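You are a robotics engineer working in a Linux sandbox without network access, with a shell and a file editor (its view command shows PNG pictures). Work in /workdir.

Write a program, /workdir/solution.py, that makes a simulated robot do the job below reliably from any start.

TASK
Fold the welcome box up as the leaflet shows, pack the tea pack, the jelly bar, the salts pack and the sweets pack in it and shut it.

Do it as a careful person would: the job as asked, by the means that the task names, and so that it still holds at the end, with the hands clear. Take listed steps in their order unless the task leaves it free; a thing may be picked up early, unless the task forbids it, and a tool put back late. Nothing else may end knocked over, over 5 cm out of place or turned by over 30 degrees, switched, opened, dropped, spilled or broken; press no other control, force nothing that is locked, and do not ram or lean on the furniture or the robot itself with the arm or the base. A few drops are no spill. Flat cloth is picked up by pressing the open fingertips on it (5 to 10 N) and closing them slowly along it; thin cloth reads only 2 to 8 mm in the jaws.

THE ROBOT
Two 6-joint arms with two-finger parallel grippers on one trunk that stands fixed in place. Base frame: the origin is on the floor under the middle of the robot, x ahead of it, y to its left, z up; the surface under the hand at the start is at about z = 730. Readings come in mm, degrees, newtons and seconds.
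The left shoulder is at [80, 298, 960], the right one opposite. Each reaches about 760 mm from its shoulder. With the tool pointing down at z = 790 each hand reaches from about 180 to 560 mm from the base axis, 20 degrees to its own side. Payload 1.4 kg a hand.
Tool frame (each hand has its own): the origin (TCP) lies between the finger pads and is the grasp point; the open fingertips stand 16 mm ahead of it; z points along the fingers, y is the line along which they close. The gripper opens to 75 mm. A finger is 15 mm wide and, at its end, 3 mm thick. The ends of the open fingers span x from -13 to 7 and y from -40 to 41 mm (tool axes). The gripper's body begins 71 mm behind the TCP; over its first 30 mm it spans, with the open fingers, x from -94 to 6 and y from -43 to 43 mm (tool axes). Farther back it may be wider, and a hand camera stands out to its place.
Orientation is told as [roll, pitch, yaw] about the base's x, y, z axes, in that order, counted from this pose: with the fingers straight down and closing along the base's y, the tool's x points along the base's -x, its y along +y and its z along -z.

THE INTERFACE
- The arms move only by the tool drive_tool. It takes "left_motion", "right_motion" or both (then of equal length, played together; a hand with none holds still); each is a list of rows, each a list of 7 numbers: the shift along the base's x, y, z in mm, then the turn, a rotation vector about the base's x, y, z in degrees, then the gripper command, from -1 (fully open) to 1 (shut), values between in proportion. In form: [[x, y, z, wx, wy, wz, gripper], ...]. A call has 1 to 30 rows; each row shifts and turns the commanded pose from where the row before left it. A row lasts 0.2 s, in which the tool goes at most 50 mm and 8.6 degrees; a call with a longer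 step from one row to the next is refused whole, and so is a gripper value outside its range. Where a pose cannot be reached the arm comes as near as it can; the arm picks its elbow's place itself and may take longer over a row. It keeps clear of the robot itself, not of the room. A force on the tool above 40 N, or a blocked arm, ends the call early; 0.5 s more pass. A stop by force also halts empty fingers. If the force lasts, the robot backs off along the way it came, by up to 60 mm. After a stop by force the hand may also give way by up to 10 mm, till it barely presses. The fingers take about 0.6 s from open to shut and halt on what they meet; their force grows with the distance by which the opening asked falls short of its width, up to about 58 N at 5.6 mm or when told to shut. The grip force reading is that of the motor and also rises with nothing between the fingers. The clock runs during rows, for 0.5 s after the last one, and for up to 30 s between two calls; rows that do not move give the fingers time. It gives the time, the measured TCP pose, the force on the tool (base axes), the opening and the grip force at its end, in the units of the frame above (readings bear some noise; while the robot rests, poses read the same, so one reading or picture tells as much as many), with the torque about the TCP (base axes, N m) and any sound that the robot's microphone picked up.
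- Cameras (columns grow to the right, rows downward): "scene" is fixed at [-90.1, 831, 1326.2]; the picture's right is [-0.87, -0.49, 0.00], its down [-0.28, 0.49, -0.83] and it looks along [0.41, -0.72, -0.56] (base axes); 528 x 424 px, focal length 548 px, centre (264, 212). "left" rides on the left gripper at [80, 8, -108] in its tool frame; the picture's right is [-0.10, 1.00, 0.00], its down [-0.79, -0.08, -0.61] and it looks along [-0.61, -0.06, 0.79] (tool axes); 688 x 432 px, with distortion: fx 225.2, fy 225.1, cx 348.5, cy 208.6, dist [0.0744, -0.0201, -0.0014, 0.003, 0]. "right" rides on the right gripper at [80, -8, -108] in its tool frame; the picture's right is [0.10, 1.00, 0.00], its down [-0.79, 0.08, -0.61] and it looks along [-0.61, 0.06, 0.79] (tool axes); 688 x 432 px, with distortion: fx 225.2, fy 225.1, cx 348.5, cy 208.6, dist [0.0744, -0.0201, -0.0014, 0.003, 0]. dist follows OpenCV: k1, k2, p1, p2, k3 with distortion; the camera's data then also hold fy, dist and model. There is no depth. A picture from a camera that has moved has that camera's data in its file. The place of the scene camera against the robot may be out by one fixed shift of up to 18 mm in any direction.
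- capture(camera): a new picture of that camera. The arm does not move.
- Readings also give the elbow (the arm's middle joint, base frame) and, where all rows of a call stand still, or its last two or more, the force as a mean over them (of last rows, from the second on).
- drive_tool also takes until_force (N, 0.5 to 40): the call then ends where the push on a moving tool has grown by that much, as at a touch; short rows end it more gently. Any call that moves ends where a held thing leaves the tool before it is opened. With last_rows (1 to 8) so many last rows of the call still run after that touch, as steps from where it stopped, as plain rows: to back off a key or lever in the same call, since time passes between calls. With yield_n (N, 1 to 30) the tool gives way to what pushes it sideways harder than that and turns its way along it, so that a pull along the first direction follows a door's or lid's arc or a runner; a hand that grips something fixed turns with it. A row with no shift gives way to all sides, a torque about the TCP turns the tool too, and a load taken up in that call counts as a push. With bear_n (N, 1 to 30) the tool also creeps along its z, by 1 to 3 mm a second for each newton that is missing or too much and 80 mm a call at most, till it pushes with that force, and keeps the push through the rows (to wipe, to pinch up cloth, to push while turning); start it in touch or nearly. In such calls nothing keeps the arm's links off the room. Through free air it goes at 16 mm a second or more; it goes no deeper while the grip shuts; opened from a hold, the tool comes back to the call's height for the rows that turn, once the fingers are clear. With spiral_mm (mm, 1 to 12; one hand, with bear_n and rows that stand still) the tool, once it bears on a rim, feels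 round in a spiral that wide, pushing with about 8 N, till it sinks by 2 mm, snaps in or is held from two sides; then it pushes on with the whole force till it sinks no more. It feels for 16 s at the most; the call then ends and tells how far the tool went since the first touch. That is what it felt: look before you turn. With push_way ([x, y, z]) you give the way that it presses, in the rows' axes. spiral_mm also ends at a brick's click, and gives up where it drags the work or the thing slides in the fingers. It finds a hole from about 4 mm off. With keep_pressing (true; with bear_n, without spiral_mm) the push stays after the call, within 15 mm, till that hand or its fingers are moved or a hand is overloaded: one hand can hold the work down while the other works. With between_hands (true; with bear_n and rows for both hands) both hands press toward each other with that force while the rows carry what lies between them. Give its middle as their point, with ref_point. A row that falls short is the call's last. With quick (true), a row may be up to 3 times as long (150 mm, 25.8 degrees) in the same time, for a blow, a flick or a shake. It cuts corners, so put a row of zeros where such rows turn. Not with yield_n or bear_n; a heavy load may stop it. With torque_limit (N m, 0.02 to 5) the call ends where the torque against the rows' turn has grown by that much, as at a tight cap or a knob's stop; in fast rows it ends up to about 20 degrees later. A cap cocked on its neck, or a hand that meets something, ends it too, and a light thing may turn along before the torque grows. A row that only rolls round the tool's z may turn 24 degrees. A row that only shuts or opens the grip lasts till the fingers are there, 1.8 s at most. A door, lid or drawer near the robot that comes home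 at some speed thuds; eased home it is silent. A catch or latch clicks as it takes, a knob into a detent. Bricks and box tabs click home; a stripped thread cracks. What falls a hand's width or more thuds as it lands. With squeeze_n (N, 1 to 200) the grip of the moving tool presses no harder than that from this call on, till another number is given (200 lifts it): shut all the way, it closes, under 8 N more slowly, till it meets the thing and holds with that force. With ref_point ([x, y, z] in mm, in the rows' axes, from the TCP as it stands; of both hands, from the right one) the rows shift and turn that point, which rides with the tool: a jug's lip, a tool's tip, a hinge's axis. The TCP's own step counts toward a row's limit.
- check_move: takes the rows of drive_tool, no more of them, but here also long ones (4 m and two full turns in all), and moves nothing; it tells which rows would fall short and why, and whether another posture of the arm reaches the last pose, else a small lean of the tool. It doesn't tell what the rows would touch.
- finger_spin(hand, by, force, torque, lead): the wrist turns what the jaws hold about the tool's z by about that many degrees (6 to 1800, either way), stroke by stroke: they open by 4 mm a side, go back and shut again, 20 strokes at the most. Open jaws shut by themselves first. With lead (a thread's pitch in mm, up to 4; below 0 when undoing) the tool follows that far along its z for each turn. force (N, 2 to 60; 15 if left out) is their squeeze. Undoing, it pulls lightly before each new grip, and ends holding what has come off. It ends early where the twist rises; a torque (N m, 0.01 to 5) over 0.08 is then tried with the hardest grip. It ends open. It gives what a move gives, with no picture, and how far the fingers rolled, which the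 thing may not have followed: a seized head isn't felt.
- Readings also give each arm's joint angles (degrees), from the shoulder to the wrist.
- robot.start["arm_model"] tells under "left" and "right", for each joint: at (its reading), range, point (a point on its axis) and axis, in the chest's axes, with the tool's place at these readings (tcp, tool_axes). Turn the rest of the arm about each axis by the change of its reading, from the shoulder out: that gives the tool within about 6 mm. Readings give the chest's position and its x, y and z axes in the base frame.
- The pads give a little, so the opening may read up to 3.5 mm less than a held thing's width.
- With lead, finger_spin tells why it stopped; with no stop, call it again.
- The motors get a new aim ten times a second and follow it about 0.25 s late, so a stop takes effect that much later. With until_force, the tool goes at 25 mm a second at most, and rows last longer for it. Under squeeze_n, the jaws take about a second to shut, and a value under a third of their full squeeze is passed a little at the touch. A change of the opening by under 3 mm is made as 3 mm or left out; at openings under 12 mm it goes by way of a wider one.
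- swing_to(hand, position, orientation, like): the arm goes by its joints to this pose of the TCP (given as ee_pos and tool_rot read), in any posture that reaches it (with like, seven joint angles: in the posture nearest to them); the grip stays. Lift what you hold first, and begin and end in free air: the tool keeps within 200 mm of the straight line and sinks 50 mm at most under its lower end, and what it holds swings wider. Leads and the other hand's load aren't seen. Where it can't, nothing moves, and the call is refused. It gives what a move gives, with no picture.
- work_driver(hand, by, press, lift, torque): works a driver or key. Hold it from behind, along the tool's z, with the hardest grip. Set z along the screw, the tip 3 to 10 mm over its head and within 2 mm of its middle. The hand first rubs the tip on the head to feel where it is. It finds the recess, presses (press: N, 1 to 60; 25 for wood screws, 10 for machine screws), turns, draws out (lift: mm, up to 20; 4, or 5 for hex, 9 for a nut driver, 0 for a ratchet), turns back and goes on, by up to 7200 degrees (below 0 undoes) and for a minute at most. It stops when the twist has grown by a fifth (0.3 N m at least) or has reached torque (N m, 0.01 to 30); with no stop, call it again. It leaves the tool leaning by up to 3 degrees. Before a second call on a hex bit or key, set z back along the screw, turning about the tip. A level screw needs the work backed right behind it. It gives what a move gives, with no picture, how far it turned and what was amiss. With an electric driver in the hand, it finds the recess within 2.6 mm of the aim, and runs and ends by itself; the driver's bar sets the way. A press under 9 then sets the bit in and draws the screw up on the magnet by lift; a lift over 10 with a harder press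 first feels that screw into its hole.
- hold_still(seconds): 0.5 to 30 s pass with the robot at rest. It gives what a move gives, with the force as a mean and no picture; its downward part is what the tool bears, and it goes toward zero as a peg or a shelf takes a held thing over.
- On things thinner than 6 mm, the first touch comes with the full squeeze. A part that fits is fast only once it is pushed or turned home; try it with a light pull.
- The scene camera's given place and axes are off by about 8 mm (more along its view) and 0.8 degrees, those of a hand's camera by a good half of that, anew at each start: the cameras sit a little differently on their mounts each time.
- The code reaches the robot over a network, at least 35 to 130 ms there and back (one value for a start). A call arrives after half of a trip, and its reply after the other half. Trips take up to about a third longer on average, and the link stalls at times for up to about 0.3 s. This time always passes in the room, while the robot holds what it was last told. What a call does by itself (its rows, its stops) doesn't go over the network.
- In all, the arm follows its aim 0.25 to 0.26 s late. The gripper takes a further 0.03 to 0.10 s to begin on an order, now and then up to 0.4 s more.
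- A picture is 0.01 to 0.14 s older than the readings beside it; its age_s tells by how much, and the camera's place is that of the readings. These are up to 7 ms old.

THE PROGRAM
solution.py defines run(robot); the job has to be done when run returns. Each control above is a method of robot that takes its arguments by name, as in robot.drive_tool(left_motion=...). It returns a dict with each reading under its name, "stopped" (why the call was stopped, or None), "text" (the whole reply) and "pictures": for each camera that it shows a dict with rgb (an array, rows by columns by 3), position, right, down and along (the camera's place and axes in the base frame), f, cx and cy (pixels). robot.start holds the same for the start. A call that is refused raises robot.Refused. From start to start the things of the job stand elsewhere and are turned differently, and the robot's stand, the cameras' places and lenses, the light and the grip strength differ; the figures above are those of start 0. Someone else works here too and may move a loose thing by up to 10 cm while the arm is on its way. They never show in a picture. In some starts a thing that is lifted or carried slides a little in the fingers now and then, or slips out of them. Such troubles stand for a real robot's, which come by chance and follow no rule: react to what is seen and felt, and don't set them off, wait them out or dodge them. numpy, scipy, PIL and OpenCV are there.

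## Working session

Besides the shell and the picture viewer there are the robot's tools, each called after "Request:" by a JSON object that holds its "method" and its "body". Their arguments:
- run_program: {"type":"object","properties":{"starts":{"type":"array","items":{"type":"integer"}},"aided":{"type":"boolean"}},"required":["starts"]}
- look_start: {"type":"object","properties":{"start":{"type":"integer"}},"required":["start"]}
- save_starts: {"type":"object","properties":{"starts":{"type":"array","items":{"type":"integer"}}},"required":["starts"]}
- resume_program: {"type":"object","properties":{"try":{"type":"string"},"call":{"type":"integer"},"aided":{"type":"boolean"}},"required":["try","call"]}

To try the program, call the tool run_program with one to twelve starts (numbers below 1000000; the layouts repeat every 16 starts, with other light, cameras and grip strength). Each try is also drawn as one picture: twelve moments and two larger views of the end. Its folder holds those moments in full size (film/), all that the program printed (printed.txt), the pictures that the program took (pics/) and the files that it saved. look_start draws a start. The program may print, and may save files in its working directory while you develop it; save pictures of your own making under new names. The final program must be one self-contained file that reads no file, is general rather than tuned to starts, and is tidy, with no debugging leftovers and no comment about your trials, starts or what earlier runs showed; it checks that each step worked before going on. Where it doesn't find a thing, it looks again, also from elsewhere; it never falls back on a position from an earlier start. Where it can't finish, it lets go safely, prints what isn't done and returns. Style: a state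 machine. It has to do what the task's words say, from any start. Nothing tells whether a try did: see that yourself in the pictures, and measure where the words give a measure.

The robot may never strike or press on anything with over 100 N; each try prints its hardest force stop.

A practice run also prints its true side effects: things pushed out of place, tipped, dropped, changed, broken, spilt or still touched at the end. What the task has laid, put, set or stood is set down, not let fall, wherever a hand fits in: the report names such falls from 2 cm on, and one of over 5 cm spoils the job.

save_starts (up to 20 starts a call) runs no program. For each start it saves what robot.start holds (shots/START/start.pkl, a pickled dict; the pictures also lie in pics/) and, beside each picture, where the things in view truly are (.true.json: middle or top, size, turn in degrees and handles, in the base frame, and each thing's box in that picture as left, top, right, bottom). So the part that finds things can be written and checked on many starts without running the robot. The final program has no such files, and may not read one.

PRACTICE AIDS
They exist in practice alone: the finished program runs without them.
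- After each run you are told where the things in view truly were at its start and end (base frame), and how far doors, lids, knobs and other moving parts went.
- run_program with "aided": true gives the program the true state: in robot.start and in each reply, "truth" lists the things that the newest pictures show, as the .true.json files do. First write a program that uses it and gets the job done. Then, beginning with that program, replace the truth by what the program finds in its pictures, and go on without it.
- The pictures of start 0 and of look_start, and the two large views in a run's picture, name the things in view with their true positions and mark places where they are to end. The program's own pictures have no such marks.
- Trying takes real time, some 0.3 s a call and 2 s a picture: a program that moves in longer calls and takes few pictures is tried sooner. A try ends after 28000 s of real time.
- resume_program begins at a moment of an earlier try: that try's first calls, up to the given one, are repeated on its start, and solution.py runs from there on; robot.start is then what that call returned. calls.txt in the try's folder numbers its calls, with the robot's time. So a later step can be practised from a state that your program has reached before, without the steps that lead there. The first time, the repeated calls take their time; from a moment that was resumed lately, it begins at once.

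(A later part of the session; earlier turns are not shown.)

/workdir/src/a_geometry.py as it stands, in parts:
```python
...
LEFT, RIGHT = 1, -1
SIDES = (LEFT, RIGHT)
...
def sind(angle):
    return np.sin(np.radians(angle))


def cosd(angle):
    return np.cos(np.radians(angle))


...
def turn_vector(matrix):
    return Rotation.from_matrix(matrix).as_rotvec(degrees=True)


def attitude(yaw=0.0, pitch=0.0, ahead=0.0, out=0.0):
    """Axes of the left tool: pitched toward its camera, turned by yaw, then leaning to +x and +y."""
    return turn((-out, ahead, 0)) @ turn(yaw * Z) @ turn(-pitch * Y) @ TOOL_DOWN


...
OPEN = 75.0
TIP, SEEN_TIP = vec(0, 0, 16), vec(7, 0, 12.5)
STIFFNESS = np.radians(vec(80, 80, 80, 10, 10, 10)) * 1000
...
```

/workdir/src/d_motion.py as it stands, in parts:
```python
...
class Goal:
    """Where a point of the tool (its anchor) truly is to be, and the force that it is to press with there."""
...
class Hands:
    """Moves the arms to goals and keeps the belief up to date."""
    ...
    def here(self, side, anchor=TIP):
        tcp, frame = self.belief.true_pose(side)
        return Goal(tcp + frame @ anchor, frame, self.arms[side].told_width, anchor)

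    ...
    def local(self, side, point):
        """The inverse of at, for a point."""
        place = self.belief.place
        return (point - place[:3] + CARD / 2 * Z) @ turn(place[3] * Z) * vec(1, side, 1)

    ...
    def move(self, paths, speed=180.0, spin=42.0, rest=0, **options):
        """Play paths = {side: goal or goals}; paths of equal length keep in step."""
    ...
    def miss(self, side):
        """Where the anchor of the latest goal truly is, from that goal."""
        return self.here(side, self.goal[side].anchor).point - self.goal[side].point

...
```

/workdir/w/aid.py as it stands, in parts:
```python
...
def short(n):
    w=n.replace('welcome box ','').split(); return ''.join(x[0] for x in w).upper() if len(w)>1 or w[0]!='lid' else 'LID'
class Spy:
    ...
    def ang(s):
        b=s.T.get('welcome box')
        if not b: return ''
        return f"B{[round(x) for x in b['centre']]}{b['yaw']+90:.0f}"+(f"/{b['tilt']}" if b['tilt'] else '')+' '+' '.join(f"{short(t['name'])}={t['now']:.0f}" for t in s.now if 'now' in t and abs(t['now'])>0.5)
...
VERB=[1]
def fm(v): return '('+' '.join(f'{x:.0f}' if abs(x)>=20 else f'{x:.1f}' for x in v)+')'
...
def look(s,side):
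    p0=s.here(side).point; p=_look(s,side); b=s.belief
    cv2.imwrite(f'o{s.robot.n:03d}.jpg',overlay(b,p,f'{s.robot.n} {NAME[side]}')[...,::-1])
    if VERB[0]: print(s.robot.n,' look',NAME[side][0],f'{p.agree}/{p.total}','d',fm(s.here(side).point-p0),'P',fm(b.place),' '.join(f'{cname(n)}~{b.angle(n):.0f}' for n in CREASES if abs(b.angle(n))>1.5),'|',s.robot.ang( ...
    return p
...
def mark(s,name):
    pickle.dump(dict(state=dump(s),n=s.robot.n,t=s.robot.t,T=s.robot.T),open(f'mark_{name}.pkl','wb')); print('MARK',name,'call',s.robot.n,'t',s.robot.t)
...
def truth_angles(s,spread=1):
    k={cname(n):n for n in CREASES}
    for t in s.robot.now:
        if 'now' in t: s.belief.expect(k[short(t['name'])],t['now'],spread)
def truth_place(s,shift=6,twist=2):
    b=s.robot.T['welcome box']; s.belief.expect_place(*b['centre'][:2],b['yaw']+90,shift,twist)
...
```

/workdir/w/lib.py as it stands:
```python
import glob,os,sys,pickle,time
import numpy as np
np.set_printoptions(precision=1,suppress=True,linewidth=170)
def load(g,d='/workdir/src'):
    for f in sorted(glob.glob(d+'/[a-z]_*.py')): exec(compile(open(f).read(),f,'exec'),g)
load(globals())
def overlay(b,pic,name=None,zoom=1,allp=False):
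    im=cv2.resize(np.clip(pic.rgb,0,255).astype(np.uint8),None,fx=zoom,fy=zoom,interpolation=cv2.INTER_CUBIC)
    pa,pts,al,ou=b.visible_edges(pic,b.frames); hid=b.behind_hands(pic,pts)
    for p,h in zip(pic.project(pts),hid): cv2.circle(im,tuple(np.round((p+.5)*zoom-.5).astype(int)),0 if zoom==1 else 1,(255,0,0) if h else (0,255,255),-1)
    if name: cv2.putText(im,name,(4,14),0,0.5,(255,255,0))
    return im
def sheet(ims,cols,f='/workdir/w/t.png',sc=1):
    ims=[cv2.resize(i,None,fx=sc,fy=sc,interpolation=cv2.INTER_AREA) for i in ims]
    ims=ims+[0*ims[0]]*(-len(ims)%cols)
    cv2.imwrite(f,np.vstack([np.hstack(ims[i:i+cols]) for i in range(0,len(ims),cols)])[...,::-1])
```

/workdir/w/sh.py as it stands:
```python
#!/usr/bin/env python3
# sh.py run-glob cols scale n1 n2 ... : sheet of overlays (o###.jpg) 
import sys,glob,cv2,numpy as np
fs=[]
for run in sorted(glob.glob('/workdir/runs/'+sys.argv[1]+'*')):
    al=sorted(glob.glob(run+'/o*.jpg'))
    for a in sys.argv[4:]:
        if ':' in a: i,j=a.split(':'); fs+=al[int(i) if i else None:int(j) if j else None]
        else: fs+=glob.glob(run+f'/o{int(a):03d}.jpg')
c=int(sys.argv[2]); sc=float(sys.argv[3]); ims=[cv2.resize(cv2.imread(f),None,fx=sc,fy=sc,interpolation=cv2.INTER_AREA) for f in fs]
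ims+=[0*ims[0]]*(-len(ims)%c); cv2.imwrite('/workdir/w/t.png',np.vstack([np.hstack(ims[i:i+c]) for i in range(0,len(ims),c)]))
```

```bash
cd /workdir; head -12 runs/013_start13/out.txt; grep -E "TOUCH|!!|Error|line" runs/013_start13/out.txt; for s in 29 45; do tail -n +12 runs/013_start$s/out.txt; done
```

```text
1 t1 l (0.6 129 153) e(0.5 -1.4 2.6) F(0.1 0.3 -0.1) w75 | r (1.3 130 152) e(1.3 0.4 1.7) F(-1.1 0.1 0.3) w75 B[361, -5, 731]-1  
2  look l 223/352 d (-1.3 4.8 -4.8) P (357 -3.9 731 -2.2)  | B[361, -5, 731]-1 
3  look r 217/349 d (5.2 5.9 -4.6) P (363 -3.8 731 -0.4)  | B[361, -5, 731]-1 
4 t5 l (-1.6 101 68) e(-1.6 0.7 -1.8) F(0.2 -0.7 0.2) w75 | r (0.1 101 71) e(0.1 -1.2 1.1) F(0.6 -0.5 -0.5) w75 B[361, -5, 731]-1  
5  look l 218/347 d (-3.0 4.2 0.6) P (362 -3.6 731 0.0)  | B[361, -5, 731]-1 
6  look r 221/353 d (-2.3 -1.4 1.3) P (361 -3.0 731 -0.2)  | B[361, -5, 731]-1 
7 t9 l (-1.1 95 48) e(-1.1 0.2 -2.1) F(0.6 -0.1 -0.5) w75 | r (-0.7 96 49) e(-0.7 -0.9 -1.5) F(-1.6 -0.8 0.7) w75 B[361, -5, 731]-1  
8  look l 212/298 d (-0.1 -4.2 0.2) P (361 -7.8 731 0.1)  | B[361, -5, 731]-1 
9  look r 202/288 d (0.1 1.6 1.0) P (360 -4.9 731 0.0)  | B[361, -5, 731]-1 
[-1.9  0.6  0.2  1.4 -1.3  5.9  0.  -0.   0.   0.2 -0.   0.  -0.2  0.2 -0.1  0.1 -0.2 -0.4  0.1  0.2  1.8  0.4  0.4 -0. ]
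[ 0.9 -0.8  1.3 -2.2  1.4  0.9  0.  -0.   0.1  0.2 -0.   0.  -0.2 -0.  -0.1  0.1 -0.1 -0.4 -0.2  3.2  1.6  0.1  0.2 -0.1]
10 t11 l (-1.2 200 129) e(-1.2 0.3 -1.4) F(-0.3 -0.4 -0.2) w75 B[361, -5, 731]-1  
TOUCH -10 5 [ 1.  64.2  0.3] down in tool [-0.166, -0.085, 0.982]
TOUCH 0 5 [-1.  62.8 -0.3] down in tool [-0.004, -0.086, 0.996]
TOUCH 10 5 [-3.3 62.2  1.3] down in tool [0.161, -0.081, 0.984]
TOUCH 20 5 [-4.8 63.7  2.7] down in tool [0.325, -0.08, 0.942]
TOUCH 30 5 [-4.7 64.4  3.6] down in tool [0.48, -0.079, 0.874]
TOUCH 40 5 [-2.9 62.6  4.4] down in tool [0.636, -0.075, 0.768]
TOUCH 25 20 [-5.5 65.3  3. ] down in tool [0.383, -0.33, 0.863]
TOUCH 25 35 [-5.3 64.8  3.4] down in tool [0.334, -0.565, 0.754]
TOUCH 25 50 [-5.2 64.1  3.4] down in tool [0.26, -0.77, 0.583]
TOUCH 10 60 [-3.9 64.7  1.7] down in tool [0.07, -0.869, 0.489]
TOUCH 10 68 [-1.5 62.7  1.7] down in tool [0.057, -0.927, 0.371]
TOUCH 0 45 [-3.9 68.   1.4] down in tool [-0.01, -0.689, 0.725]
TOUCH 0 -5 [-1.2 63.6  1.3] down in tool [0.001, 0.094, 0.996]
TOUCH 25 -5 [-7.6 64.9  3.5] down in tool [0.405, 0.1, 0.909]
10 t11 l (-1.2 11.3 14.8) e(-1.2 1.3 -0.2) F(-0.9 -0.4 0.1) w0 | r (-0.8 219 16.8) e(-0.8 0.9 1.8) F(-1.0 0.4 0.1) w75 B[361, -5, 731]-1  
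11 t14 l (-14.3 19.3 0.4) e(-14.3 9.3 -1.2) F(-2.5 3.4 23) w0 B[361, -5, 731]-1  
12  look r 113/187 d (2.9 0.9 -0.3) P (362 -4.5 732 0.3)  | B[361, -5, 731]-1 
13 t15 r (0.8 216 -0.6) e(0.8 -0.2 -0.6) F(-0.5 -0.2 0.4) w75 B[361, -5, 731]-1  
14 t16 r (-0.1 204 -1.7) e(-0.1 4.7 -1.7) F(-0.6 -4.0 0.2) w75 B[361, -5, 731]-1  
15  look r 103/170 d (1.4 -1.9 -1.0) P (362 -3.9 732 0.4)  | B[361, -5, 731]-1 
16 t18 r (0.8 208 4.5) e(0.8 1.0 -0.4) F(0.3 -2.2 -0.3) w75 B[361, -5, 731]-1 RIW=1 RWT=2 ROW=2 
17 t19 r (-0.3 197 10.6) e(-0.4 10.7 0.8) F(1.4 -0.3 0.4) w75 B[361, -5, 731]-1 RIW=1 RWT=1 
18 t20 r (-0.8 194 21) e(-0.9 11.2 1.9) F(0.4 0.8 -0.4) w75 B[361, -5, 731]-1 RIW=1 RWT=1 
19 t21 r (-1.6 193 31) e(-1.6 8.0 3.0) F(0.3 -0.2 0.4) w75 B[361, -6, 731]-1 RIW=1 RWT=1 
20 t22 r (-1.5 191 37) e(-1.5 4.7 0.9) F(0.0 0.4 0.2) w75 B[361, -6, 731]-1 RIW=1 RWT=1 
21 t23 r (-2.2 187 40) e(-2.2 1.7 -3.3) F(-1.1 1.1 0.6) w75 B[361, -6, 731]-1 RIW=1 RWT=1 
22 t24 r (-1.1 181 42) e(-1.1 -0.3 -6.9) F(-1.6 0.2 0.7) w75 B[361, -6, 731]-1 RIW=1 RWT=1 
23  look r 174/280 d (1.3 0.3 3.4) P (361 -4.7 732 0.3)  | B[361, -6, 731]-1 RIW=1 RWT=1
24 t25 r (0.4 231 59) e(0.4 -0.7 -1.4) F(1.2 0.1 -0.1) w75 B[361, -6, 731]-1 RIW=1 RWT=1 
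25  look r 185/327 d (0.4 1.6 1.1) P (360 -5.1 732 0.2)  | B[361, -6, 731]-1 RIW=1 RWT=1
MARK a call 25 t 25.1
10 t10 l (-0.9 11.5 16.3) e(-0.9 1.5 1.3) F(-0.7 1.0 1.4) w0 | r (-0.4 219 15.6) e(-0.4 0.9 0.6) F(-0.7 -0.4 0.6) w75 B[361, -5, 731]-1  
11 t13 l (-14.6 22 0.3) e(-14.6 11.6 -1.3) F(-2.3 2.7 24) w0 B[361, -5, 731]-1  
12  look r 171/213 d (0.7 1.9 0.8) P (361 -3.8 732 0.0)  | B[361, -5, 731]-1 
13 t14 r (-5.8 218 0.8) e(-5.8 -1.6 0.8) F(-2.0 -0.4 5.9) w75 B[361, -6, 731]-1  
14 t16 r (-3.1 205 1.5) e(-3.1 3.6 1.5) F(-2.2 -4.4 4.7) w75 B[361, -6, 731]-1  
15  look r 156/205 d (0.8 -3.4 -0.3) P (361 -3.8 732 0.0)  | B[361, -6, 731]-1 
16 t17 r (-3.0 209 2.3) e(-3.0 -0.6 -2.6) F(0.9 -3.0 -0.9) w75 B[361, -6, 731]-1 ROW=1 
17 t18 r (-3.1 209 7.7) e(-3.1 -1.1 -2.1) F(-0.3 -2.5 -0.2) w75 B[361, -6, 731]-1 RIW=1 RWT=2 ROW=2 
18 t18 r (-5.7 199 18.1) e(-5.7 6.5 -1.2) F(0.5 0.3 0.3) w75 B[361, -6, 731]-1  
19 t20 r (-6.9 193 29) e(-6.9 7.9 0.5) F(0.0 0.4 -0.8) w75 B[361, -6, 731]-1  
20 t20 r (-7.0 190 35) e(-7.0 6.1 -1.1) F(0.3 -0.5 0.4) w75 B[361, -6, 731]-1  
21 t22 r (-7.0 186 40) e(-7.0 3.1 -3.2) F(-0.5 0.1 1.5) w75 B[361, -6, 731]-1  
22 t22 r (-4.9 179 44) e(-4.9 1.3 -5.4) F(-0.9 0.2 0.7) w75 B[361, -6, 731]-1  
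23  look r 184/236 d (-1.4 0.8 2.2) P (361 -4.5 732 -0.1)  | B[361, -6, 731]-1 
24 t24 r (-0.8 229 59) e(-0.8 1.4 -1.2) F(0.5 -1.1 0.5) w75 B[361, -6, 731]-1  
25  look r 191/224 d (1.2 0.4 1.4) P (361 -4.3 731 -0.0)  | B[361, -6, 731]-1 
MARK a call 25 t 24.0
```

```bash
cd /workdir; sed -i 's/TIP, SEEN_TIP = vec(0, 0, 16), vec(7, 0, 12.5)/TIP, SEEN_TIP = vec(6.5, 0, 14.5), vec(7, 0, 12.5)/' src/a_geometry.py
cat >> w/aid.py <<'E'
def calib(H):
    v=VERB[0]; VERB[0]=0; truth_place(H,10,3)
    for P,R in(((0,130,150),attitude(0,0)),((0,100,70),attitude(-90,0,0,15)),((0,95,50),attitude(0,25,0,20))):
        H.move({s:H.at(s,P,R,75) for s in SIDES})
        for s in SIDES: H.look(s)
    VERB[0]=v
def T(H,*names):
    d={short(t['name']):t['now'] for t in H.robot.now if 'now' in t}; return [d.get(n) for n in names]
E
cat > solution.py <<'E'
import sys; sys.path.insert(0,'/workdir/w')
from aid import *
@main
def run(robot,st):
    H=Hands(robot); calib(H); k=(st-13)//16; s=RIGHT
    RH=attitude(0,25,0,20)
    H.move({LEFT:[H.at(LEFT,(0,10,15),RH,0),H.at(LEFT,(0,10,1),RH,0)],s:H.at(s,(0,220,15),attitude(0,0,0,7),75,1)})
    H.move({LEFT:H.at(LEFT,(0,10,1.6),RH,0,push=(0,0,-18))},speed=80); H.look(s); VERB[0]=0
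    pitch=(0,25)[k]
    for lam,F in((0,5),(5,5),(12,5),(-5,5),(0,8),(5,8),(12,8),(20,8),(5,3),(35,5),(60,5)):
        R=attitude(0,pitch if lam<50 else 10,0,lam); w=75 if lam>2 else 30
        if lam<=2: A=lambda p,f=(0,0,0): H.at(s,p,R,75,-1,push=f,anchor=TIP-2*Y)
        else: A=lambda p,f=(0,0,0): H.at(s,p,R,75,1,push=f)
        if lam==0: A=lambda p,f=(0,0,0): H.at(s,p,attitude(0,pitch,0,2),75,1,push=f)
        H.move({s:[A((0,218,10))]}); H.move({s:[A((0,218,0)),A((0,218,0),(0,0,-2))]},speed=50)
        o=f'lam{lam} F{F} z{H.miss(s)[2]:.1f} Fz{H.arms[s].force[2]:.1f}'
        H.move({s:[A((0,209,0),(0,0,-2)),A((0,209,0),(0,-F,-2))]},speed=60); o+=f' e{fm(H.miss(s))} F{fm(H.arms[s].force)}'
        for z in(8,16,24):
            H.move({s:A((0,209-z*z/150,z),(0,-F,-F*z/100))},speed=60); o+=f" | {fm(H.local(s,H.here(s,H.goal[s].anchor).point)[1:])} {fm(H.arms[s].force[1:])} {T(H,'ROW','RWT','RIW')}"
        print(o,robot.ang()[:20])
        H.move({s:[A((0,215,24))]},speed=100)
        if max(x or 0 for x in T(H,'ROW','RWT','RIW'))>1.5:
            print('   left',T(H,'ROW','RWT','RIW'))
        H.look(s)
E
```

```text
(no output)
```

Request:
{"method": "run_program", "body": {"starts": [13,29], "aided": true}}

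```text
start 13: the program ran to its end; ended at 98 s after 100 calls; force stops 0; side effects: welcome box is still touched; picture: runs/014_start13/film.png
truly, at the start (base frame, mm): welcome box middle [361.0, -5.0, 731.0], turned -91.0 degrees; tea pack middle [442.0, 287.0, 738.0], turned -10.0 degrees; welcome box inside top [365.0, -6.0, 732.0], turned -91.0 degrees; jelly bar middle [342.0, 247.0, 738.0], turned -78.0 degrees; salts pack middle [350.0, -344.0, 738.0], turned 119.0 degrees; sweets pack middle [513.0, -325.0, 738.0], turned 50.0 degrees; welcome box right wall top middle [358.0, -158.0, 731.0], turned to 0.0 degrees (shut 90.0, open 0.0); welcome box right outer wall middle [359.0, -127.0, 731.0], turned to -0.0 degrees (shut 90.0, open 0.0); welcome box right inner wall middle [358.0, -189.0, 731.0], turned to 0.0 degrees (shut 90.0, open 0.0); welcome box right back ear middle [442.0, -122.0, 731.0], turned to 0.0 degrees (shut 90.0, open 0.0); welcome box right front ear middle [276.0, -120.0, 731.0], turned to -0.0 degrees (shut 90.0, open 0.0); welcome box left front ear middle [280.0, 111.0, 731.0], turned to -0.0 degrees (shut 90.0, open 0.0); welcome box left outer wall middle [363.0, 116.0, 731.0], turned to -0.0 degrees (shut 90.0, open 0.0); welcome box left wall top middle [363.0, 147.0, 731.0], turned to 0.0 degrees (shut 90.0, open 0.0); welcome box left inner wall middle [364.0, 178.0, 731.0], turned to 0.0 degrees (shut 90.0, open 0.0); welcome box back wall middle [445.0, -7.0, 731.0], turned to -0.0 degrees (shut 90.0, open 0.0)
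truly, at the end (base frame, mm): welcome box middle [361.0, -4.0, 731.0], turned -91.0 degrees; tea pack middle [442.0, 287.0, 738.0], turned -10.0 degrees; welcome box inside top [365.0, -4.0, 732.0], turned -91.0 degrees; jelly bar middle [342.0, 247.0, 738.0], turned -78.0 degrees; salts pack middle [350.0, -344.0, 738.0], turned 119.0 degrees; sweets pack middle [513.0, -325.0, 738.0], turned 50.0 degrees; welcome box right inner wall middle [358.0, -187.0, 731.0], turned to 0.1 degrees (shut 90.0, open 0.0); welcome box front wall middle [277.0, -3.0, 731.0], turned to 0.1 degrees (shut 90.0, open 0.0); welcome box back wall middle [445.0, -6.0, 731.0], turned to 0.0 degrees (shut 90.0, open 0.0); welcome box right wall top middle [358.0, -157.0, 731.0], turned to 0.0 degrees (shut 90.0, open 0.0); welcome box left outer wall middle [363.0, 118.0, 731.0], turned to 0.1 degrees (shut 90.0, open 0.0); welcome box right outer wall middle [359.0, -126.0, 731.0], turned to 0.0 degrees (shut 90.0, open 0.0); welcome box left front ear middle [280.0, 113.0, 731.0], turned to 0.0 degrees (shut 90.0, open 0.0); welcome box left back ear middle [446.0, 110.0, 731.0], turned to 0.0 degrees (shut 90.0, open 0.0); welcome box left wall top middle [363.0, 148.0, 731.0], turned to -0.0 degrees (shut 90.0, open 0.0); welcome box right back ear middle [442.0, -121.0, 731.0], turned to 0.0 degrees (shut 90.0, open 0.0)
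truly, parts that move: welcome box right wall top turns from 90 (shut) to 0 (open) degrees: 0 at the start, 0 to 11 on the way, 0 at the end; welcome box right outer wall turns from 90 (shut) to 0 (open) degrees: -0 at the start, -0 to 4.9 on the way, 0 at the end; welcome box right inner wall turns from 90 (shut) to 0 (open) degrees: 0 at the start, 0 to 11.3 on the way, 0.1 at the end; welcome box right back ear turns from 90 (shut) to 0 (open) degrees: 0 at the start, 0 to 0 on the way, 0 at the end; welcome box right front ear turns from 90 (shut) to 0 (open) degrees: -0 at the start, -0 to -0 on the way, 0 at the end; welcome box left front ear turns from 90 (shut) to 0 (open) degrees: -0 at the start, -0 to -0 on the way, 0 at the end; welcome box left outer wall turns from 90 (shut) to 0 (open) degrees: -0 at the start, -0 to 0.1 on the way, 0.1 at the end; welcome box left wall top turns from 90 (shut) to 0 (open) degrees: 0 at the start, 0 to 0 on the way, -0 at the end

start 29: the program ran to its end; ended at 97 s after 100 calls; force stops 0; side effects: welcome box is still touched; picture: runs/014_start29/film.png
truly, at the start (base frame, mm): welcome box middle [361.0, -5.0, 731.0], turned -91.0 degrees; tea pack middle [442.0, 287.0, 738.0], turned -10.0 degrees; welcome box inside top [365.0, -6.0, 732.0], turned -91.0 degrees; jelly bar middle [342.0, 247.0, 738.0], turned -78.0 degrees; salts pack middle [350.0, -344.0, 738.0], turned 119.0 degrees; sweets pack middle [513.0, -325.0, 738.0], turned 50.0 degrees; welcome box left inner wall middle [364.0, 178.0, 731.0], turned to 0.0 degrees (shut 90.0, open 0.0); welcome box left wall top middle [363.0, 147.0, 731.0], turned to 0.0 degrees (shut 90.0, open 0.0); welcome box left outer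 wall middle [363.0, 116.0, 731.0], turned to -0.0 degrees (shut 90.0, open 0.0); welcome box left front ear middle [280.0, 111.0, 731.0], turned to -0.0 degrees (shut 90.0, open 0.0); welcome box left back ear middle [446.0, 109.0, 731.0], turned to 0.0 degrees (shut 90.0, open 0.0); welcome box left lid wing middle [532.0, 98.0, 731.0], turned to 0.0 degrees (shut 90.0, open 0.0); welcome box front wall middle [277.0, -4.0, 731.0], turned to 0.0 degrees (shut 90.0, open 0.0); welcome box back wall middle [445.0, -7.0, 731.0], turned to -0.0 degrees (shut 90.0, open 0.0); welcome box right front ear middle [276.0, -120.0, 731.0], turned to -0.0 degrees (shut 90.0, open 0.0); welcome box right wall top middle [358.0, -158.0, 731.0], turned to 0.0 degrees (shut 90.0, open 0.0)
truly, at the end (base frame, mm): welcome box middle [361.0, -5.0, 731.0], turned -91.0 degrees; tea pack middle [442.0, 287.0, 738.0], turned -10.0 degrees; welcome box inside top [365.0, -5.0, 732.0], turned -91.0 degrees; jelly bar middle [342.0, 247.0, 738.0], turned -78.0 degrees; salts pack middle [350.0, -344.0, 738.0], turned 119.0 degrees; sweets pack middle [513.0, -325.0, 738.0], turned 50.0 degrees; welcome box right inner wall middle [358.0, -187.0, 735.0], turned to 5.0 degrees (shut 90.0, open 0.0); welcome box back wall middle [446.0, -6.0, 731.0], turned to 0.0 degrees (shut 90.0, open 0.0); welcome box right wall top middle [358.0, -157.0, 731.0], turned to 3.1 degrees (shut 90.0, open 0.0); welcome box front wall middle [277.0, -3.0, 731.0], turned to 0.1 degrees (shut 90.0, open 0.0); welcome box left outer wall middle [363.0, 117.0, 731.0], turned to 0.0 degrees (shut 90.0, open 0.0); welcome box right outer wall middle [359.0, -127.0, 731.0], turned to 0.1 degrees (shut 90.0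, open 0.0); welcome box left back ear middle [446.0, 110.0, 731.0], turned to 0.0 degrees (shut 90.0, open 0.0); welcome box left front ear middle [280.0, 112.0, 731.0], turned to 0.0 degrees (shut 90.0, open 0.0); welcome box left wall top middle [363.0, 148.0, 731.0], turned to -0.0 degrees (shut 90.0, open 0.0); welcome box right back ear middle [442.0, -121.0, 731.0], turned to 0.0 degrees (shut 90.0, open 0.0)
truly, parts that move: welcome box left inner wall turns from 90 (shut) to 0 (open) degrees: 0 at the start, 0 to 0 on the way, 0 at the end; welcome box left wall top turns from 90 (shut) to 0 (open) degrees: 0 at the start, 0 to 0 on the way, -0 at the end; welcome box left outer wall turns from 90 (shut) to 0 (open) degrees: -0 at the start, -0 to 0.1 on the way, 0 at the end; welcome box left front ear turns from 90 (shut) to 0 (open) degrees: -0 at the start, -0 to -0 on the way, 0 at the end; welcome box left back ear turns from 90 (shut) to 0 (open) degrees: 0 at the start, 0 to 0 on the way, 0 at the end; welcome box left lid wing turns from 90 (shut) to 0 (open) degrees: 0 at the start, 0 to 0 on the way, 0 at the end; welcome box front wall turns from 90 (shut) to 0 (open) degrees: 0 at the start, 0 to 0.1 on the way, 0.1 at the end; welcome box back wall turns from 90 (shut) to 0 (open) degrees: -0 at the start, -0 to -0 on the way, 0 at the end
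```

```bash
cd /workdir; cat runs/014_start*/out.txt
```

```text
10 t11 l (-0.4 10.7 3.1) e(-0.4 0.7 2.1) F(0.7 -0.4 0.5) w0 | r (-1.5 219 16.5) e(-1.5 0.8 1.5) F(1.0 0.4 -0.4) w75 B[361, -5, 731]-1  
11 t13 l (-6.8 13.3 -1.6) e(-6.8 3.4 -3.2) F(-0.5 1.0 18.9) w0 B[361, -5, 731]-1  
12  look r 111/169 d (1.9 0.7 -0.2) P (361 -4.6 732 0.0)  | B[361, -5, 731]-1 
lam0 F5 z-0.8 Fz2.4 e(-0.6 3.4 -0.2) F(-1.0 -5.0 2.5) | (206 4.4) (-4.7 -0.7) [1.8, 0.3, 0.1] | (204 13.2) (-5.1 -0.1) [2.2, 4.3, 4.2] | (202 21) (-4.5 0.2) [0.0, 10.6, 10.8] B[361, -5, 731]-1 RI
lam5 F5 z-0.7 Fz2.3 e(0.8 3.9 -0.5) F(-0.7 -4.3 1.4) | (205 4.7) (-4.2 -0.6) [2.1, 0.5, 0.3] | (204 13.1) (-3.8 0.3) [2.7, 4.1, 3.9] | (201 20) (-3.9 0.8) [0.7, 10.0, 10.0] B[361, -5, 731]-1 RI
lam12 F5 z-0.9 Fz1.5 e(1.1 3.5 -0.1) F(-0.2 -3.9 0.4) | (205 5.9) (-4.3 -0.4) [2.3, 1.0, 0.8] | (205 13.6) (-4.8 0.0) [2.5, 5.1, 4.9] | (202 21) (-4.9 0.1) [1.6, 9.9, 9.7] B[361, -5, 731]-1 RI
lam-5 F5 z-1.4 Fz2.6 e(1.2 1.8 -1.1) F(-0.6 -5.7 2.6) | (207 6.5) (-4.3 0.0) [0.0, 3.7, 3.8] | (205 14.0) (-3.9 -0.1) [0.7, 6.9, 6.9] | (204 20) (-4.6 -0.2) [0.0, 11.0, 10.9] B[361, -5, 731]-1 RI
lam0 F8 z0.2 Fz2.0 e(1.7 5.5 -0.2) F(-1.6 -7.1 0.7) | (203 4.0) (-6.0 -0.7) [2.0, 0.4, 0.3] | (202 12.4) (-6.7 0.3) [-0.0, 6.3, 6.5] | (200 20) (-6.3 1.6) [-0.0, 10.4, 10.7] B[361, -5, 731]-1 RI
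lam5 F8 z-0.5 Fz5.4 e(1.3 4.9 -0.5) F(-0.9 -6.5 2.3) | (204 2.5) (-4.7 -0.8) [1.3, 0.3, 0.4] | (203 11.3) (-7.7 1.6) [-0.0, 6.3, 6.4] | (201 19.1) (-7.1 0.6) [-0.0, 10.1, 10.5] B[361, -5, 731]-1 RI
lam12 F8 z-0.6 Fz3.6 e(0.8 4.7 -0.5) F(0.0 -7.7 2.5) | (204 3.4) (-7.4 -0.8) [1.8, 0.2, 0.3] | (203 11.7) (-7.2 0.8) [-0.0, 6.0, 6.1] | (200 20) (-5.3 1.3) [-0.0, 10.9, 11.3] B[361, -5, 731]-1 RI
lam20 F8 z-0.5 Fz1.7 e(1.4 3.5 0.3) F(-0.5 -8.1 0.8) | (205 5.3) (-6.9 -0.9) [1.5, 1.1, 1.0] | (176 18.6) (-0.3 -0.5) [0.0, 0.9, 0.9] | (172 26) (0.7 0.3) [0.0, 0.9, 0.9] B[361, -5, 731]-1 RW
lam5 F3 z-1.0 Fz1.6 e(2.2 3.1 -0.3) F(-0.4 -2.5 3.3) | (206 5.5) (-1.5 -0.4) [2.7, 1.2, 1.0] | (205 13.2) (-1.9 -0.1) [4.2, 3.4, 3.2] | (203 20) (-3.3 0.4) [4.9, 6.4, 6.1] B[361, -5, 731]-1 RI
lam35 F5 z-0.6 Fz1.4 e(1.0 2.0 -0.1) F(0.1 -5.0 2.5) | (192 10.4) (-0.1 -0.9) [0.0, -0.0, 0.1] | (192 16.8) (0.7 -0.2) [0.0, -0.0, 0.1] | (189 25) (-0.6 -0.2) [0.0, -0.0, 0.1] B[361, -5, 731]-1 
lam60 F5 z-0.5 Fz2.5 e(-2.6 1.6 -0.1) F(0.3 -5.6 3.1) | (197 11.8) (-0.1 0.1) [0.0, 0.0, 0.1] | (195 18.6) (0.1 -1.2) [0.0, 0.0, 0.1] | (194 25) (-0.2 0.5) [0.0, 0.0, 0.1] B[361, -4, 731]-1 
10 t11 l (0.6 9.4 3.4) e(0.6 -0.6 2.4) F(-1.0 -0.4 1.0) w0 | r (-0.7 221 15.6) e(-0.7 -0.6 0.6) F(-1.1 0.5 0.0) w75 B[361, -6, 731]-1  
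11 t13 l (-4.5 11.4 -0.6) e(-4.6 1.4 -2.2) F(-1.3 0.3 20) w0 B[361, -5, 731]-1  
12  look r 105/167 d (2.5 1.3 -0.6) P (361 -3.9 731 0.4)  | B[361, -5, 731]-1 
lam0 F5 z-1.0 Fz5.0 e(-3.4 2.3 -0.9) F(-2.2 -2.8 3.8) | (205 4.1) (-3.2 -1.8) [1.5, 0.8, 0.7] | (204 12.6) (-4.1 0.4) [2.2, 4.6, 4.4] | (201 21) (-3.9 0.5) [0.9, 9.9, 9.9] B[361, -5, 731]-1 RI
lam5 F5 z-0.2 Fz3.9 e(-1.9 3.1 -0.4) F(-1.4 -3.9 -0.2) | (205 4.3) (-4.4 -0.3) [1.9, 0.5, 0.4] | (204 12.7) (-4.5 0.2) [2.2, 4.5, 4.3] | (201 21) (-4.5 0.4) [1.3, 9.5, 9.4] B[361, -5, 731]-1 RI
lam12 F5 z-0.2 Fz6.7 e(-1.7 3.9 0.1) F(-0.6 -4.9 2.7) | (205 6.0) (-4.1 -1.0) [2.2, 1.1, 0.9] | (204 13.4) (-3.8 0.6) [2.2, 4.7, 4.5] | (200 23) (-2.4 0.1) [3.8, 10.6, 10.3] B[361, -5, 731]-1 RI
lam-5 F5 z-1.4 Fz3.5 e(-3.5 1.6 -0.9) F(-0.7 -4.4 3.5) | (207 5.4) (-5.8 -0.5) [-0.0, 3.1, 3.2] | (205 13.4) (-4.1 -0.6) [0.0, 7.1, 7.2] | (202 22) (-4.2 1.0) [0.8, 10.7, 10.6] B[361, -5, 731]-1 RI
lam0 F8 z-0.6 Fz2.2 e(-1.8 6.4 -0.5) F(0.8 -7.0 1.4) | (202 5.5) (-5.9 -1.1) [1.6, 1.5, 1.4] | (201 14.1) (-6.6 -0.4) [-0.0, 7.3, 7.4] | (198 22) (-6.1 2.1) [-0.0, 11.3, 11.9] B[361, -5, 731]-1 RI
lam5 F8 z-0.6 Fz3.4 e(-2.4 5.1 -0.0) F(-0.8 -6.2 2.1) | (203 5.2) (-5.2 0.2) [1.7, 1.5, 1.3] | (202 13.2) (-6.7 0.7) [-0.0, 7.0, 7.3] | (200 21) (-6.7 1.3) [-0.0, 11.1, 11.5] B[361, -5, 731]-1 RI
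lam12 F8 z-0.4 Fz5.4 e(-3.7 4.5 0.4) F(-1.8 -8.4 5.6) | (204 4.9) (-5.1 0.1) [1.9, 1.9, 1.7] | (202 13.9) (-6.7 0.1) [-0.0, 8.0, 8.4] | (195 21) (-4.4 0.9) [-0.0, 16.2, 16.3] B[361, -5, 731]-1 RI
   left [0.1, 2.4, 2.8]
lam20 F8 z0.0 Fz4.7 e(-3.9 6.4 0.4) F(0.6 -6.7 0.3) | (200 7.7) (-5.7 0.8) [-0.0, 7.8, 8.5] | (197 16.2) (-4.4 0.7) [-0.0, 12.7, 13.4] | (192 24) (-4.8 1.3) [-0.0, 16.5, 18.9] B[361, -5, 731]-1 RI
   left [0.0, 3.1, 5.0]
lam5 F3 z-0.2 Fz2.9 e(-1.8 -2.1 -0.2) F(-0.5 -3.8 5.0) | (203 5.0) (-3.0 0.1) [0.4, 4.8, 6.5] | (202 13.4) (-3.3 -0.3) [2.4, 7.1, 8.8] | (200 21) (-1.0 -1.0) [3.6, 9.8, 11.5] B[361, -5, 731]-1 RI
   left [0.0, 3.3, 5.1]
lam35 F5 z-0.2 Fz1.0 e(-7.5 11.5 1.7) F(0.6 -0.1 -1.1) | (193 9.4) (0.1 -0.8) [6.1, 6.3, 7.7] | (190 18.4) (-0.5 -0.1) [9.1, 7.6, 9.0] | (188 26) (-0.6 0.9) [11.7, 8.9, 10.2] B[361, -5, 731]-1 RI
   left [0.0, 3.2, 5.0]
lam60 F5 z-0.9 Fz2.4 e(-7.7 10.9 1.8) F(-0.8 0.6 1.2) | (196 12.6) (-0.4 -0.9) [4.7, 4.6, 6.1] | (195 18.8) (-2.2 -1.1) [6.7, 5.6, 7.1] | (194 25) (-1.5 -1.8) [8.9, 6.8, 8.2] B[361, -5, 731]-1 RI
   left [0.1, 3.1, 5.0]
```

```bash
cd /workdir; cat > solution.py <<'E'
import sys; sys.path.insert(0,'/workdir/w')
from aid import *
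def scan(H,robot):
    s=LEFT; a=H.arms[s]; H.move({LEFT:Goal((420,150,830),attitude(-45,10),75),RIGHT:Goal((350,-400,900),attitude(0,10),75)})
    def ok(p,R,f):
        g=Goal(p,R,75,TIP+f*37.5*Y); mid=Goal((420,p[1],p[2]),R,75,TIP+f*37.5*Y)
        rows=[[*map(float,np.r_[mid.tcp-a.told[0],turn_vector(R@a.told[1].T)]),-1],[*map(float,g.tcp-mid.tcp),0,0,0,-1]]
        t=robot.check_move(left_motion=rows)['text']; return t
    print(ok((150,50,760),attitude(-90,25,-30),-1)); print(ok((350,50,760),attitude(-90,25,-30),-1))
    import re
    for name,R,f,y,z in [(f'N{l}',attitude(-90,25,-l),-1,50,z) for l in(6,15,25,35) for z in(0,25)]+[('N20out',attitude(-90,25,-20,20),-1,50,10),('F',attitude(0,25),0,0,0),('F',attitude(0,25),0,90,30),('F',attitude(0,25),0,90,80),('F35',attitude(0,35),0,0,0),('Fo45',attitude(0,25,0,45),1,200,0),('T60',attitude(-90,25,-60),0,0,180),('T90',attitude(-90,25,-85),0,0,170),('T0',attitude(0,0),0,300,10),('T90',attitude(-90,0),0,300,10),('Thigh',attitude(0,0),0,100,170)]:
        lo,hi=150,420; why=''
        for i in range(5):
            m=(lo+hi)/2; t=ok((m,y,730+z),R,f)
            if 'short by' in t: lo=m; why=t[t.find('row'):][:60]
            else: hi=m
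        print(name,y,z,'min x',hi,why.replace('\n',' '))
@main
def run(robot,st):
    H=Hands(robot); k=(st-13)//16
    if k==0: return scan(H,robot)
    calib(H); s=RIGHT; o=-s
    RH=attitude(0,30,0,15)
    def hold(p,F=22):
        H.move({o:[H.at(o,(*p,15),RH,0),H.at(o,(*p,0),RH,0)]}); H.move({o:H.at(o,(*p,1.6),RH,0,push=(0,0,-F))},speed=100)
    R=attitude(0,20,0,6); A=lambda p,f=(0,0,0): H.at(s,p,R,75,1,push=f)
    H.move({s:A((182,143,25))}); hold((20,10),25); H.look(s)
    H.move({s:[A((182,143,0)),A((182,143,0),(0,0,-2))]},speed=50)
    H.move({s:[A((182,131,0),(0,0,-2)),A((182,131,0),(0,-4,-2))]},speed=60)
    for z in(8,16,22,28): H.move({s:A((182,131-z*z/90,z),(0,-4+z/20,0))},speed=60)
    truth_angles(H); H.look(s)
    H.move({s:A((182,150,30))}); truth_angles(H); H.look(s)
    mark(H,'wing')
    R=attitude(0,20,0,55); A=lambda p,f=(0,0,0): H.at(s,p,R,0,push=f)
    H.move({s:[A((175,150,30)),A((175,145,2))]}); H.look(s)
    H.move({s:[A((175,145,0),(0,0,-.5)),A((175,100,1))]},speed=60)
    for a in(10,20,35,50,65,80,95,105):
        H.move({s:A((56+119*cosd(a),85 if a>15 else 95,119*sind(a)),(-sind(a),0,cosd(a)))},speed=80)
        if a in(20,50,105): truth_angles(H); H.look(s)
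    H.move({s:[A((75,90,115)),A((75,170,130))]}); truth_angles(H); H.look(s); H.look(o)
    mark(H,'back')
E
```

```text
(no output)
```

Request:
{"method": "run_program", "body": {"starts": [13,29], "aided": true}}

```text
start 13: the program ran to its end; ended at 17 s after 98 calls; force stops 0; side effects: none; picture: runs/015_start13/film.png
truly, at the start (base frame, mm): welcome box middle [361.0, -5.0, 731.0], turned -91.0 degrees; tea pack middle [442.0, 287.0, 738.0], turned -10.0 degrees; welcome box inside top [365.0, -6.0, 732.0], turned -91.0 degrees; jelly bar middle [342.0, 247.0, 738.0], turned -78.0 degrees; salts pack middle [350.0, -344.0, 738.0], turned 119.0 degrees; sweets pack middle [513.0, -325.0, 738.0], turned 50.0 degrees; welcome box right wall top middle [358.0, -158.0, 731.0], turned to 0.0 degrees (shut 90.0, open 0.0); welcome box right outer wall middle [359.0, -127.0, 731.0], turned to -0.0 degrees (shut 90.0, open 0.0); welcome box right inner wall middle [358.0, -189.0, 731.0], turned to 0.0 degrees (shut 90.0, open 0.0); welcome box right back ear middle [442.0, -122.0, 731.0], turned to 0.0 degrees (shut 90.0, open 0.0); welcome box right front ear middle [276.0, -120.0, 731.0], turned to -0.0 degrees (shut 90.0, open 0.0); welcome box left front ear middle [280.0, 111.0, 731.0], turned to -0.0 degrees (shut 90.0, open 0.0); welcome box left outer wall middle [363.0, 116.0, 731.0], turned to -0.0 degrees (shut 90.0, open 0.0); welcome box left wall top middle [363.0, 147.0, 731.0], turned to 0.0 degrees (shut 90.0, open 0.0); welcome box left inner wall middle [364.0, 178.0, 731.0], turned to 0.0 degrees (shut 90.0, open 0.0); welcome box back wall middle [445.0, -7.0, 731.0], turned to -0.0 degrees (shut 90.0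, open 0.0)
truly, at the end (base frame, mm): welcome box middle [361.0, -5.0, 731.0], turned -91.0 degrees; tea pack middle [442.0, 287.0, 738.0], turned -10.0 degrees; welcome box inside top [365.0, -6.0, 732.0], turned -91.0 degrees; jelly bar middle [342.0, 247.0, 738.0], turned -78.0 degrees; salts pack middle [350.0, -344.0, 738.0], turned 119.0 degrees; sweets pack middle [513.0, -325.0, 738.0], turned 50.0 degrees; welcome box left back ear middle [446.0, 109.0, 731.0], turned to 0.0 degrees (shut 90.0, open 0.0); welcome box left wall top middle [363.0, 147.0, 731.0], turned to 0.0 degrees (shut 90.0, open 0.0); welcome box left inner wall middle [364.0, 178.0, 731.0], turned to 0.0 degrees (shut 90.0, open 0.0); welcome box left outer wall middle [363.0, 116.0, 731.0], turned to -0.0 degrees (shut 90.0, open 0.0); welcome box left lid wing middle [532.0, 98.0, 731.0], turned to 0.0 degrees (shut 90.0, open 0.0); welcome box left front ear middle [280.0, 111.0, 731.0], turned to -0.0 degrees (shut 90.0, open 0.0); welcome box back wall middle [445.0, -7.0, 731.0], turned to -0.0 degrees (shut 90.0, open 0.0); welcome box lid middle [529.0, -8.0, 731.0], turned to -0.0 degrees (shut 90.0, open 0.0); welcome box front wall middle [277.0, -4.0, 731.0], turned to 0.0 degrees (shut 90.0, open 0.0); welcome box tuck flap middle [609.0, -10.0, 731.0], turned to -0.0 degrees (shut 90.0, open 0.0)
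truly, parts that move: welcome box right wall top turns from 90 (shut) to 0 (open) degrees: 0 at the start, 0 to 0 on the way, 0 at the end; welcome box right outer wall turns from 90 (shut) to 0 (open) degrees: -0 at the start, -0 to -0 on the way, -0 at the end; welcome box right inner wall turns from 90 (shut) to 0 (open) degrees: 0 at the start, 0 to 0 on the way, 0 at the end; welcome box right back ear turns from 90 (shut) to 0 (open) degrees: 0 at the start, 0 to 0 on the way, 0 at the end; welcome box right front ear turns from 90 (shut) to 0 (open) degrees: -0 at the start, -0 to -0 on the way, -0 at the end; welcome box left front ear turns from 90 (shut) to 0 (open) degrees: -0 at the start, -0 to -0 on the way, -0 at the end; welcome box left outer wall turns from 90 (shut) to 0 (open) degrees: -0 at the start, -0 to -0 on the way, -0 at the end; welcome box left wall top turns from 90 (shut) to 0 (open) degrees: 0 at the start, 0 to 0 on the way, 0 at the end

start 29: the program ran to its end; ended at 38 s after 39 calls; force stops 0; side effects: welcome box is still touched; picture: runs/015_start29/film.png
truly, at the start (base frame, mm): welcome box middle [361.0, -5.0, 731.0], turned -91.0 degrees; tea pack middle [442.0, 287.0, 738.0], turned -10.0 degrees; welcome box inside top [365.0, -6.0, 732.0], turned -91.0 degrees; jelly bar middle [342.0, 247.0, 738.0], turned -78.0 degrees; salts pack middle [350.0, -344.0, 738.0], turned 119.0 degrees; sweets pack middle [513.0, -325.0, 738.0], turned 50.0 degrees; welcome box left inner wall middle [364.0, 178.0, 731.0], turned to 0.0 degrees (shut 90.0, open 0.0); welcome box left wall top middle [363.0, 147.0, 731.0], turned to 0.0 degrees (shut 90.0, open 0.0); welcome box left outer wall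 middle [363.0, 116.0, 731.0], turned to -0.0 degrees (shut 90.0, open 0.0); welcome box left front ear middle [280.0, 111.0, 731.0], turned to -0.0 degrees (shut 90.0, open 0.0); welcome box left back ear middle [446.0, 109.0, 731.0], turned to 0.0 degrees (shut 90.0, open 0.0); welcome box left lid wing middle [532.0, 98.0, 731.0], turned to 0.0 degrees (shut 90.0, open 0.0); welcome box front wall middle [277.0, -4.0, 731.0], turned to 0.0 degrees (shut 90.0, open 0.0); welcome box back wall middle [445.0, -7.0, 731.0], turned to -0.0 degrees (shut 90.0, open 0.0); welcome box right front ear middle [276.0, -120.0, 731.0], turned to -0.0 degrees (shut 90.0, open 0.0); welcome box right wall top middle [358.0, -158.0, 731.0], turned to 0.0 degrees (shut 90.0, open 0.0)
truly, at the end (base frame, mm): welcome box middle [361.0, -5.0, 731.0], turned -91.0 degrees; tea pack middle [442.0, 287.0, 738.0], turned -10.0 degrees; welcome box inside top [365.0, -5.0, 732.0], turned -91.0 degrees; salts pack middle [350.0, -344.0, 738.0], turned 119.0 degrees; sweets pack middle [513.0, -325.0, 738.0], turned 50.0 degrees; welcome box back wall middle [446.0, -6.0, 731.0], turned to 0.1 degrees (shut 90.0, open 0.0); welcome box front wall middle [277.0, -4.0, 731.0], turned to 0.0 degrees (shut 90.0, open 0.0); welcome box left outer wall middle [363.0, 117.0, 731.0], turned to 0.0 degrees (shut 90.0, open 0.0); welcome box left back ear middle [445.0, 109.0, 731.0], turned to 0.0 degrees (shut 90.0, open 0.0); welcome box left wall top middle [363.0, 148.0, 731.0], turned to -0.0 degrees (shut 90.0, open 0.0); welcome box left front ear middle [280.0, 111.0, 731.0], turned to 0.0 degrees (shut 90.0, open 0.0); welcome box right outer wall middle [359.0, -127.0, 731.0], turned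 to 0.0 degrees (shut 90.0, open 0.0); welcome box right back ear middle [442.0, -122.0, 731.0], turned to 0.0 degrees (shut 90.0, open 0.0); welcome box lid middle [529.0, -7.0, 731.0], turned to -0.1 degrees (shut 90.0, open 0.0); welcome box right inner wall middle [359.0, -188.0, 731.0], turned to -0.0 degrees (shut 90.0, open 0.0); welcome box right wall top middle [359.0, -158.0, 731.0], turned to -0.0 degrees (shut 90.0, open 0.0)
truly, parts that move: welcome box left inner wall turns from 90 (shut) to 0 (open) degrees: 0 at the start, 0 to 0 on the way, 0 at the end; welcome box left wall top turns from 90 (shut) to 0 (open) degrees: 0 at the start, 0 to 0 on the way, -0 at the end; welcome box left outer wall turns from 90 (shut) to 0 (open) degrees: -0 at the start, -0 to -0 on the way, 0 at the end; welcome box left front ear turns from 90 (shut) to 0 (open) degrees: -0 at the start, -0 to -0 on the way, 0 at the end; welcome box left back ear turns from 90 (shut) to 0 (open) degrees: 0 at the start, 0 to 0 on the way, 0 at the end; welcome box left lid wing turns from 90 (shut) to 0 (open) degrees: 0 at the start, 0 to 0 on the way, 0 at the end; welcome box front wall turns from 90 (shut) to 0 (open) degrees: 0 at the start, 0 to 0 on the way, 0 at the end; welcome box back wall turns from 90 (shut) to 0 (open) degrees: -0 at the start, -0 to 1.9 on the way, 0.1 at the end
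```

```bash
cd /workdir; cat runs/015_start*/out.txt; python3 w/sh.py 015_start29 3 0.7 -9:
```

```text
1 t2 l (421 149 102) e(1.5 -0.9 2.5) F(-0.9 0.8 -0.3) w75 | r (348 399 170) e(-1.9 1.0 0.2) F(-0.6 1.0 0.1) w75 B[361, -5, 731]-1  
left hand would fall short: row 2 (row 2: the arm would meet the robot's body; short by 96.0 mm and 0.0 degrees; no clear posture reaches the last pose from here)
every row is in reach
N6 50 0 min x 200.625 row 2 (row 2: the arm would meet the robot's body; short by 
N6 50 25 min x 200.625 row 2 (row 2: the arm would meet the robot's body; short by 
N15 50 0 min x 217.5 row 2 (row 2: the arm would meet the robot's body; short by 
N15 50 25 min x 217.5 row 2 (row 2: the arm would meet the robot's body; short by 
N25 50 0 min x 234.375 row 2 (row 2: the arm would meet the robot's body; short by 
N25 50 25 min x 234.375 row 2 (row 2: the arm would meet the robot's body; short by 
N35 50 0 min x 251.25 row 2 (row 2: the arm would meet the robot's body; short by 
N35 50 25 min x 251.25 row 2 (row 2: the arm would meet the robot's body; short by 
N20out 50 10 min x 234.375 row 2 (row 2: the arm would meet the robot's body; short by 
F 0 0 min x 310.3125 row 2 (row 2: the arm would meet the robot's body; short by 
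F 90 30 min x 310.3125 row 2 (row 2: the arm would meet the robot's body; short by 
F 90 80 min x 192.1875 row 2 (row 2: the arm would meet the robot's body; short by 
F35 0 0 min x 318.75 row 2 (row 2: the arm would meet the robot's body; short by 
Fo45 200 0 min x 310.3125 row 2 (row 2: the arm would meet the robot's body; short by 
T60 0 180 min x 183.75 row 2 (row 2: the arm would meet the robot's body; short by 
T90 0 170 min x 285.0 row 2 (row 2: the arm would meet the robot's body; short by 
T0 300 10 min x 209.0625 row 2 (row 2: the arm would meet the robot's body; short by 
T90 300 10 min x 225.9375 row 2 (row 2: the arm would meet the robot's body; short by 
Thigh 100 170 min x 158.4375 
10 t11 r (180 142 27) e(-1.5 1.0 2.3) F(1.9 0.7 0.5) w75 B[361, -5, 731]-1  
11 t13 l (19.9 10.8 3.1) e(-0.1 0.8 3.1) F(-0.4 0.2 2.0) w0 B[361, -6, 731]-1  
12 t15 l (9.5 14.7 -6.8) e(-10.5 4.7 -8.4) F(-1.7 -0.2 24) w0 B[361, -5, 731]-1  
13  look r 106/116 d (-1.5 1.2 -1.1) P (362 -3.2 731 0.1)  | B[361, -5, 731]-1 
14 t17 r (181 143 0.8) e(-0.5 -0.3 0.8) F(-0.3 0.6 2.6) w75 B[361, -5, 731]-1  
15 t18 r (181 128 1.4) e(-1.4 3.4 1.4) F(-3.9 -4.5 2.1) w75 B[361, -5, 731]-1  
16 t19 r (181 127 5.5) e(-1.4 3.1 -2.5) F(1.0 -3.8 0.4) w75 B[361, -5, 731]-1 RLW=4 
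17 t20 r (180 127 12.8) e(-1.7 0.9 -3.2) F(-2.4 -3.0 -0.1) w75 B[361, -5, 731]-1 RLW=10 BW=1 
18 t21 r (180 127 16.1) e(-1.8 -1.2 -5.9) F(0.0 -2.2 0.3) w75 B[361, -5, 731]-1 RLW=10 BW=2 
19 t22 r (182 107 25) e(0.4 15.5 -2.8) F(0.3 0.5 0.8) w75 B[361, -5, 731]-1  
20  look r 115/130 d (0.4 -2.2 -1.8) P (362 -3.5 731 0.1)  | B[361, -5, 731]-1 
21 t23 r (181 151 29) e(-0.7 -1.1 -1.3) F(1.2 0.6 -0.1) w75 B[361, -5, 731]-1  
22  look r 101/115 d (-0.8 0.8 0.2) P (362 -3.6 731 0.1)  | B[361, -5, 731]-1 
MARK wing call 22 t 23.2
23 t25 r (174 145 3.6) e(-1.5 -0.3 1.6) F(-1.0 0.0 0.8) w0 B[361, -5, 731]-1  
24  look r 124/131 d (-0.4 -5.1 1.0) P (362 -5.3 731 0.2)  | B[361, -5, 731]-1 
25 t27 r (176 99 4.3) e(1.1 0.6 3.3) F(1.4 -0.2 0.0) w0 B[361, -5, 731]-1  
26 t28 r (174 95 22) e(0.6 -0.5 1.5) F(-0.4 -0.1 -1.1) w0 B[361, -5, 731]-1  
27 t30 r (169 84 43) e(0.7 0.9 2.2) F(1.2 0.5 -0.6) w0 B[361, -5, 731]-1  
28  look r 118/121 d (0.3 -2.4 -0.4) P (362 -5.6 731 0.2)  | B[361, -5, 731]-1 
29 t31 r (153 84 70) e(-0.8 1.2 1.9) F(0.8 0.0 -0.6) w0 B[361, -5, 731]-1  
30 t32 r (130 85 92) e(-2.4 -0.0 0.9) F(0.2 0.8 -1.0) w0 B[361, -5, 731]-1  
31  look r 150/154 d (0.4 0.4 0.0) P (362 -5.7 731 0.2)  | B[361, -5, 731]-1 
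32 t33 r (102 85 106) e(-4.1 0.4 -2.2) F(1.1 1.3 -0.9) w0 B[361, -5, 731]-1  
33 t34 r (70 83 115) e(-6.2 1.7 -2.6) F(1.5 0.1 -0.8) w0 B[361, -5, 731]-1  
34 t35 r (40 85 115) e(-5.4 0.2 -3.4) F(0.4 0.5 0.1) w0 B[361, -5, 731]-1  
35 t36 r (19.6 86 111) e(-5.6 -0.5 -4.1) F(1.2 -0.1 -1.2) w0 B[361, -5, 731]-1  
36  look r 129/169 d (1.2 -0.2 0.3) P (362 -6.0 731 0.2)  | B[361, -5, 731]-1 
37 t38 r (73 171 128) e(-1.5 -0.8 -2.4) F(-0.3 0.2 0.5) w0 B[361, -5, 731]-1  
38  look r 167/192 d (-0.5 -0.1 2.3) P (362 -7.0 731 0.2)  | B[361, -5, 731]-1 
39  look l 157/212 d (10.4 1.1 8.6) P (361 -5.2 731 0.3)  | B[361, -5, 731]-1 
MARK back call 39 t 38.1
```

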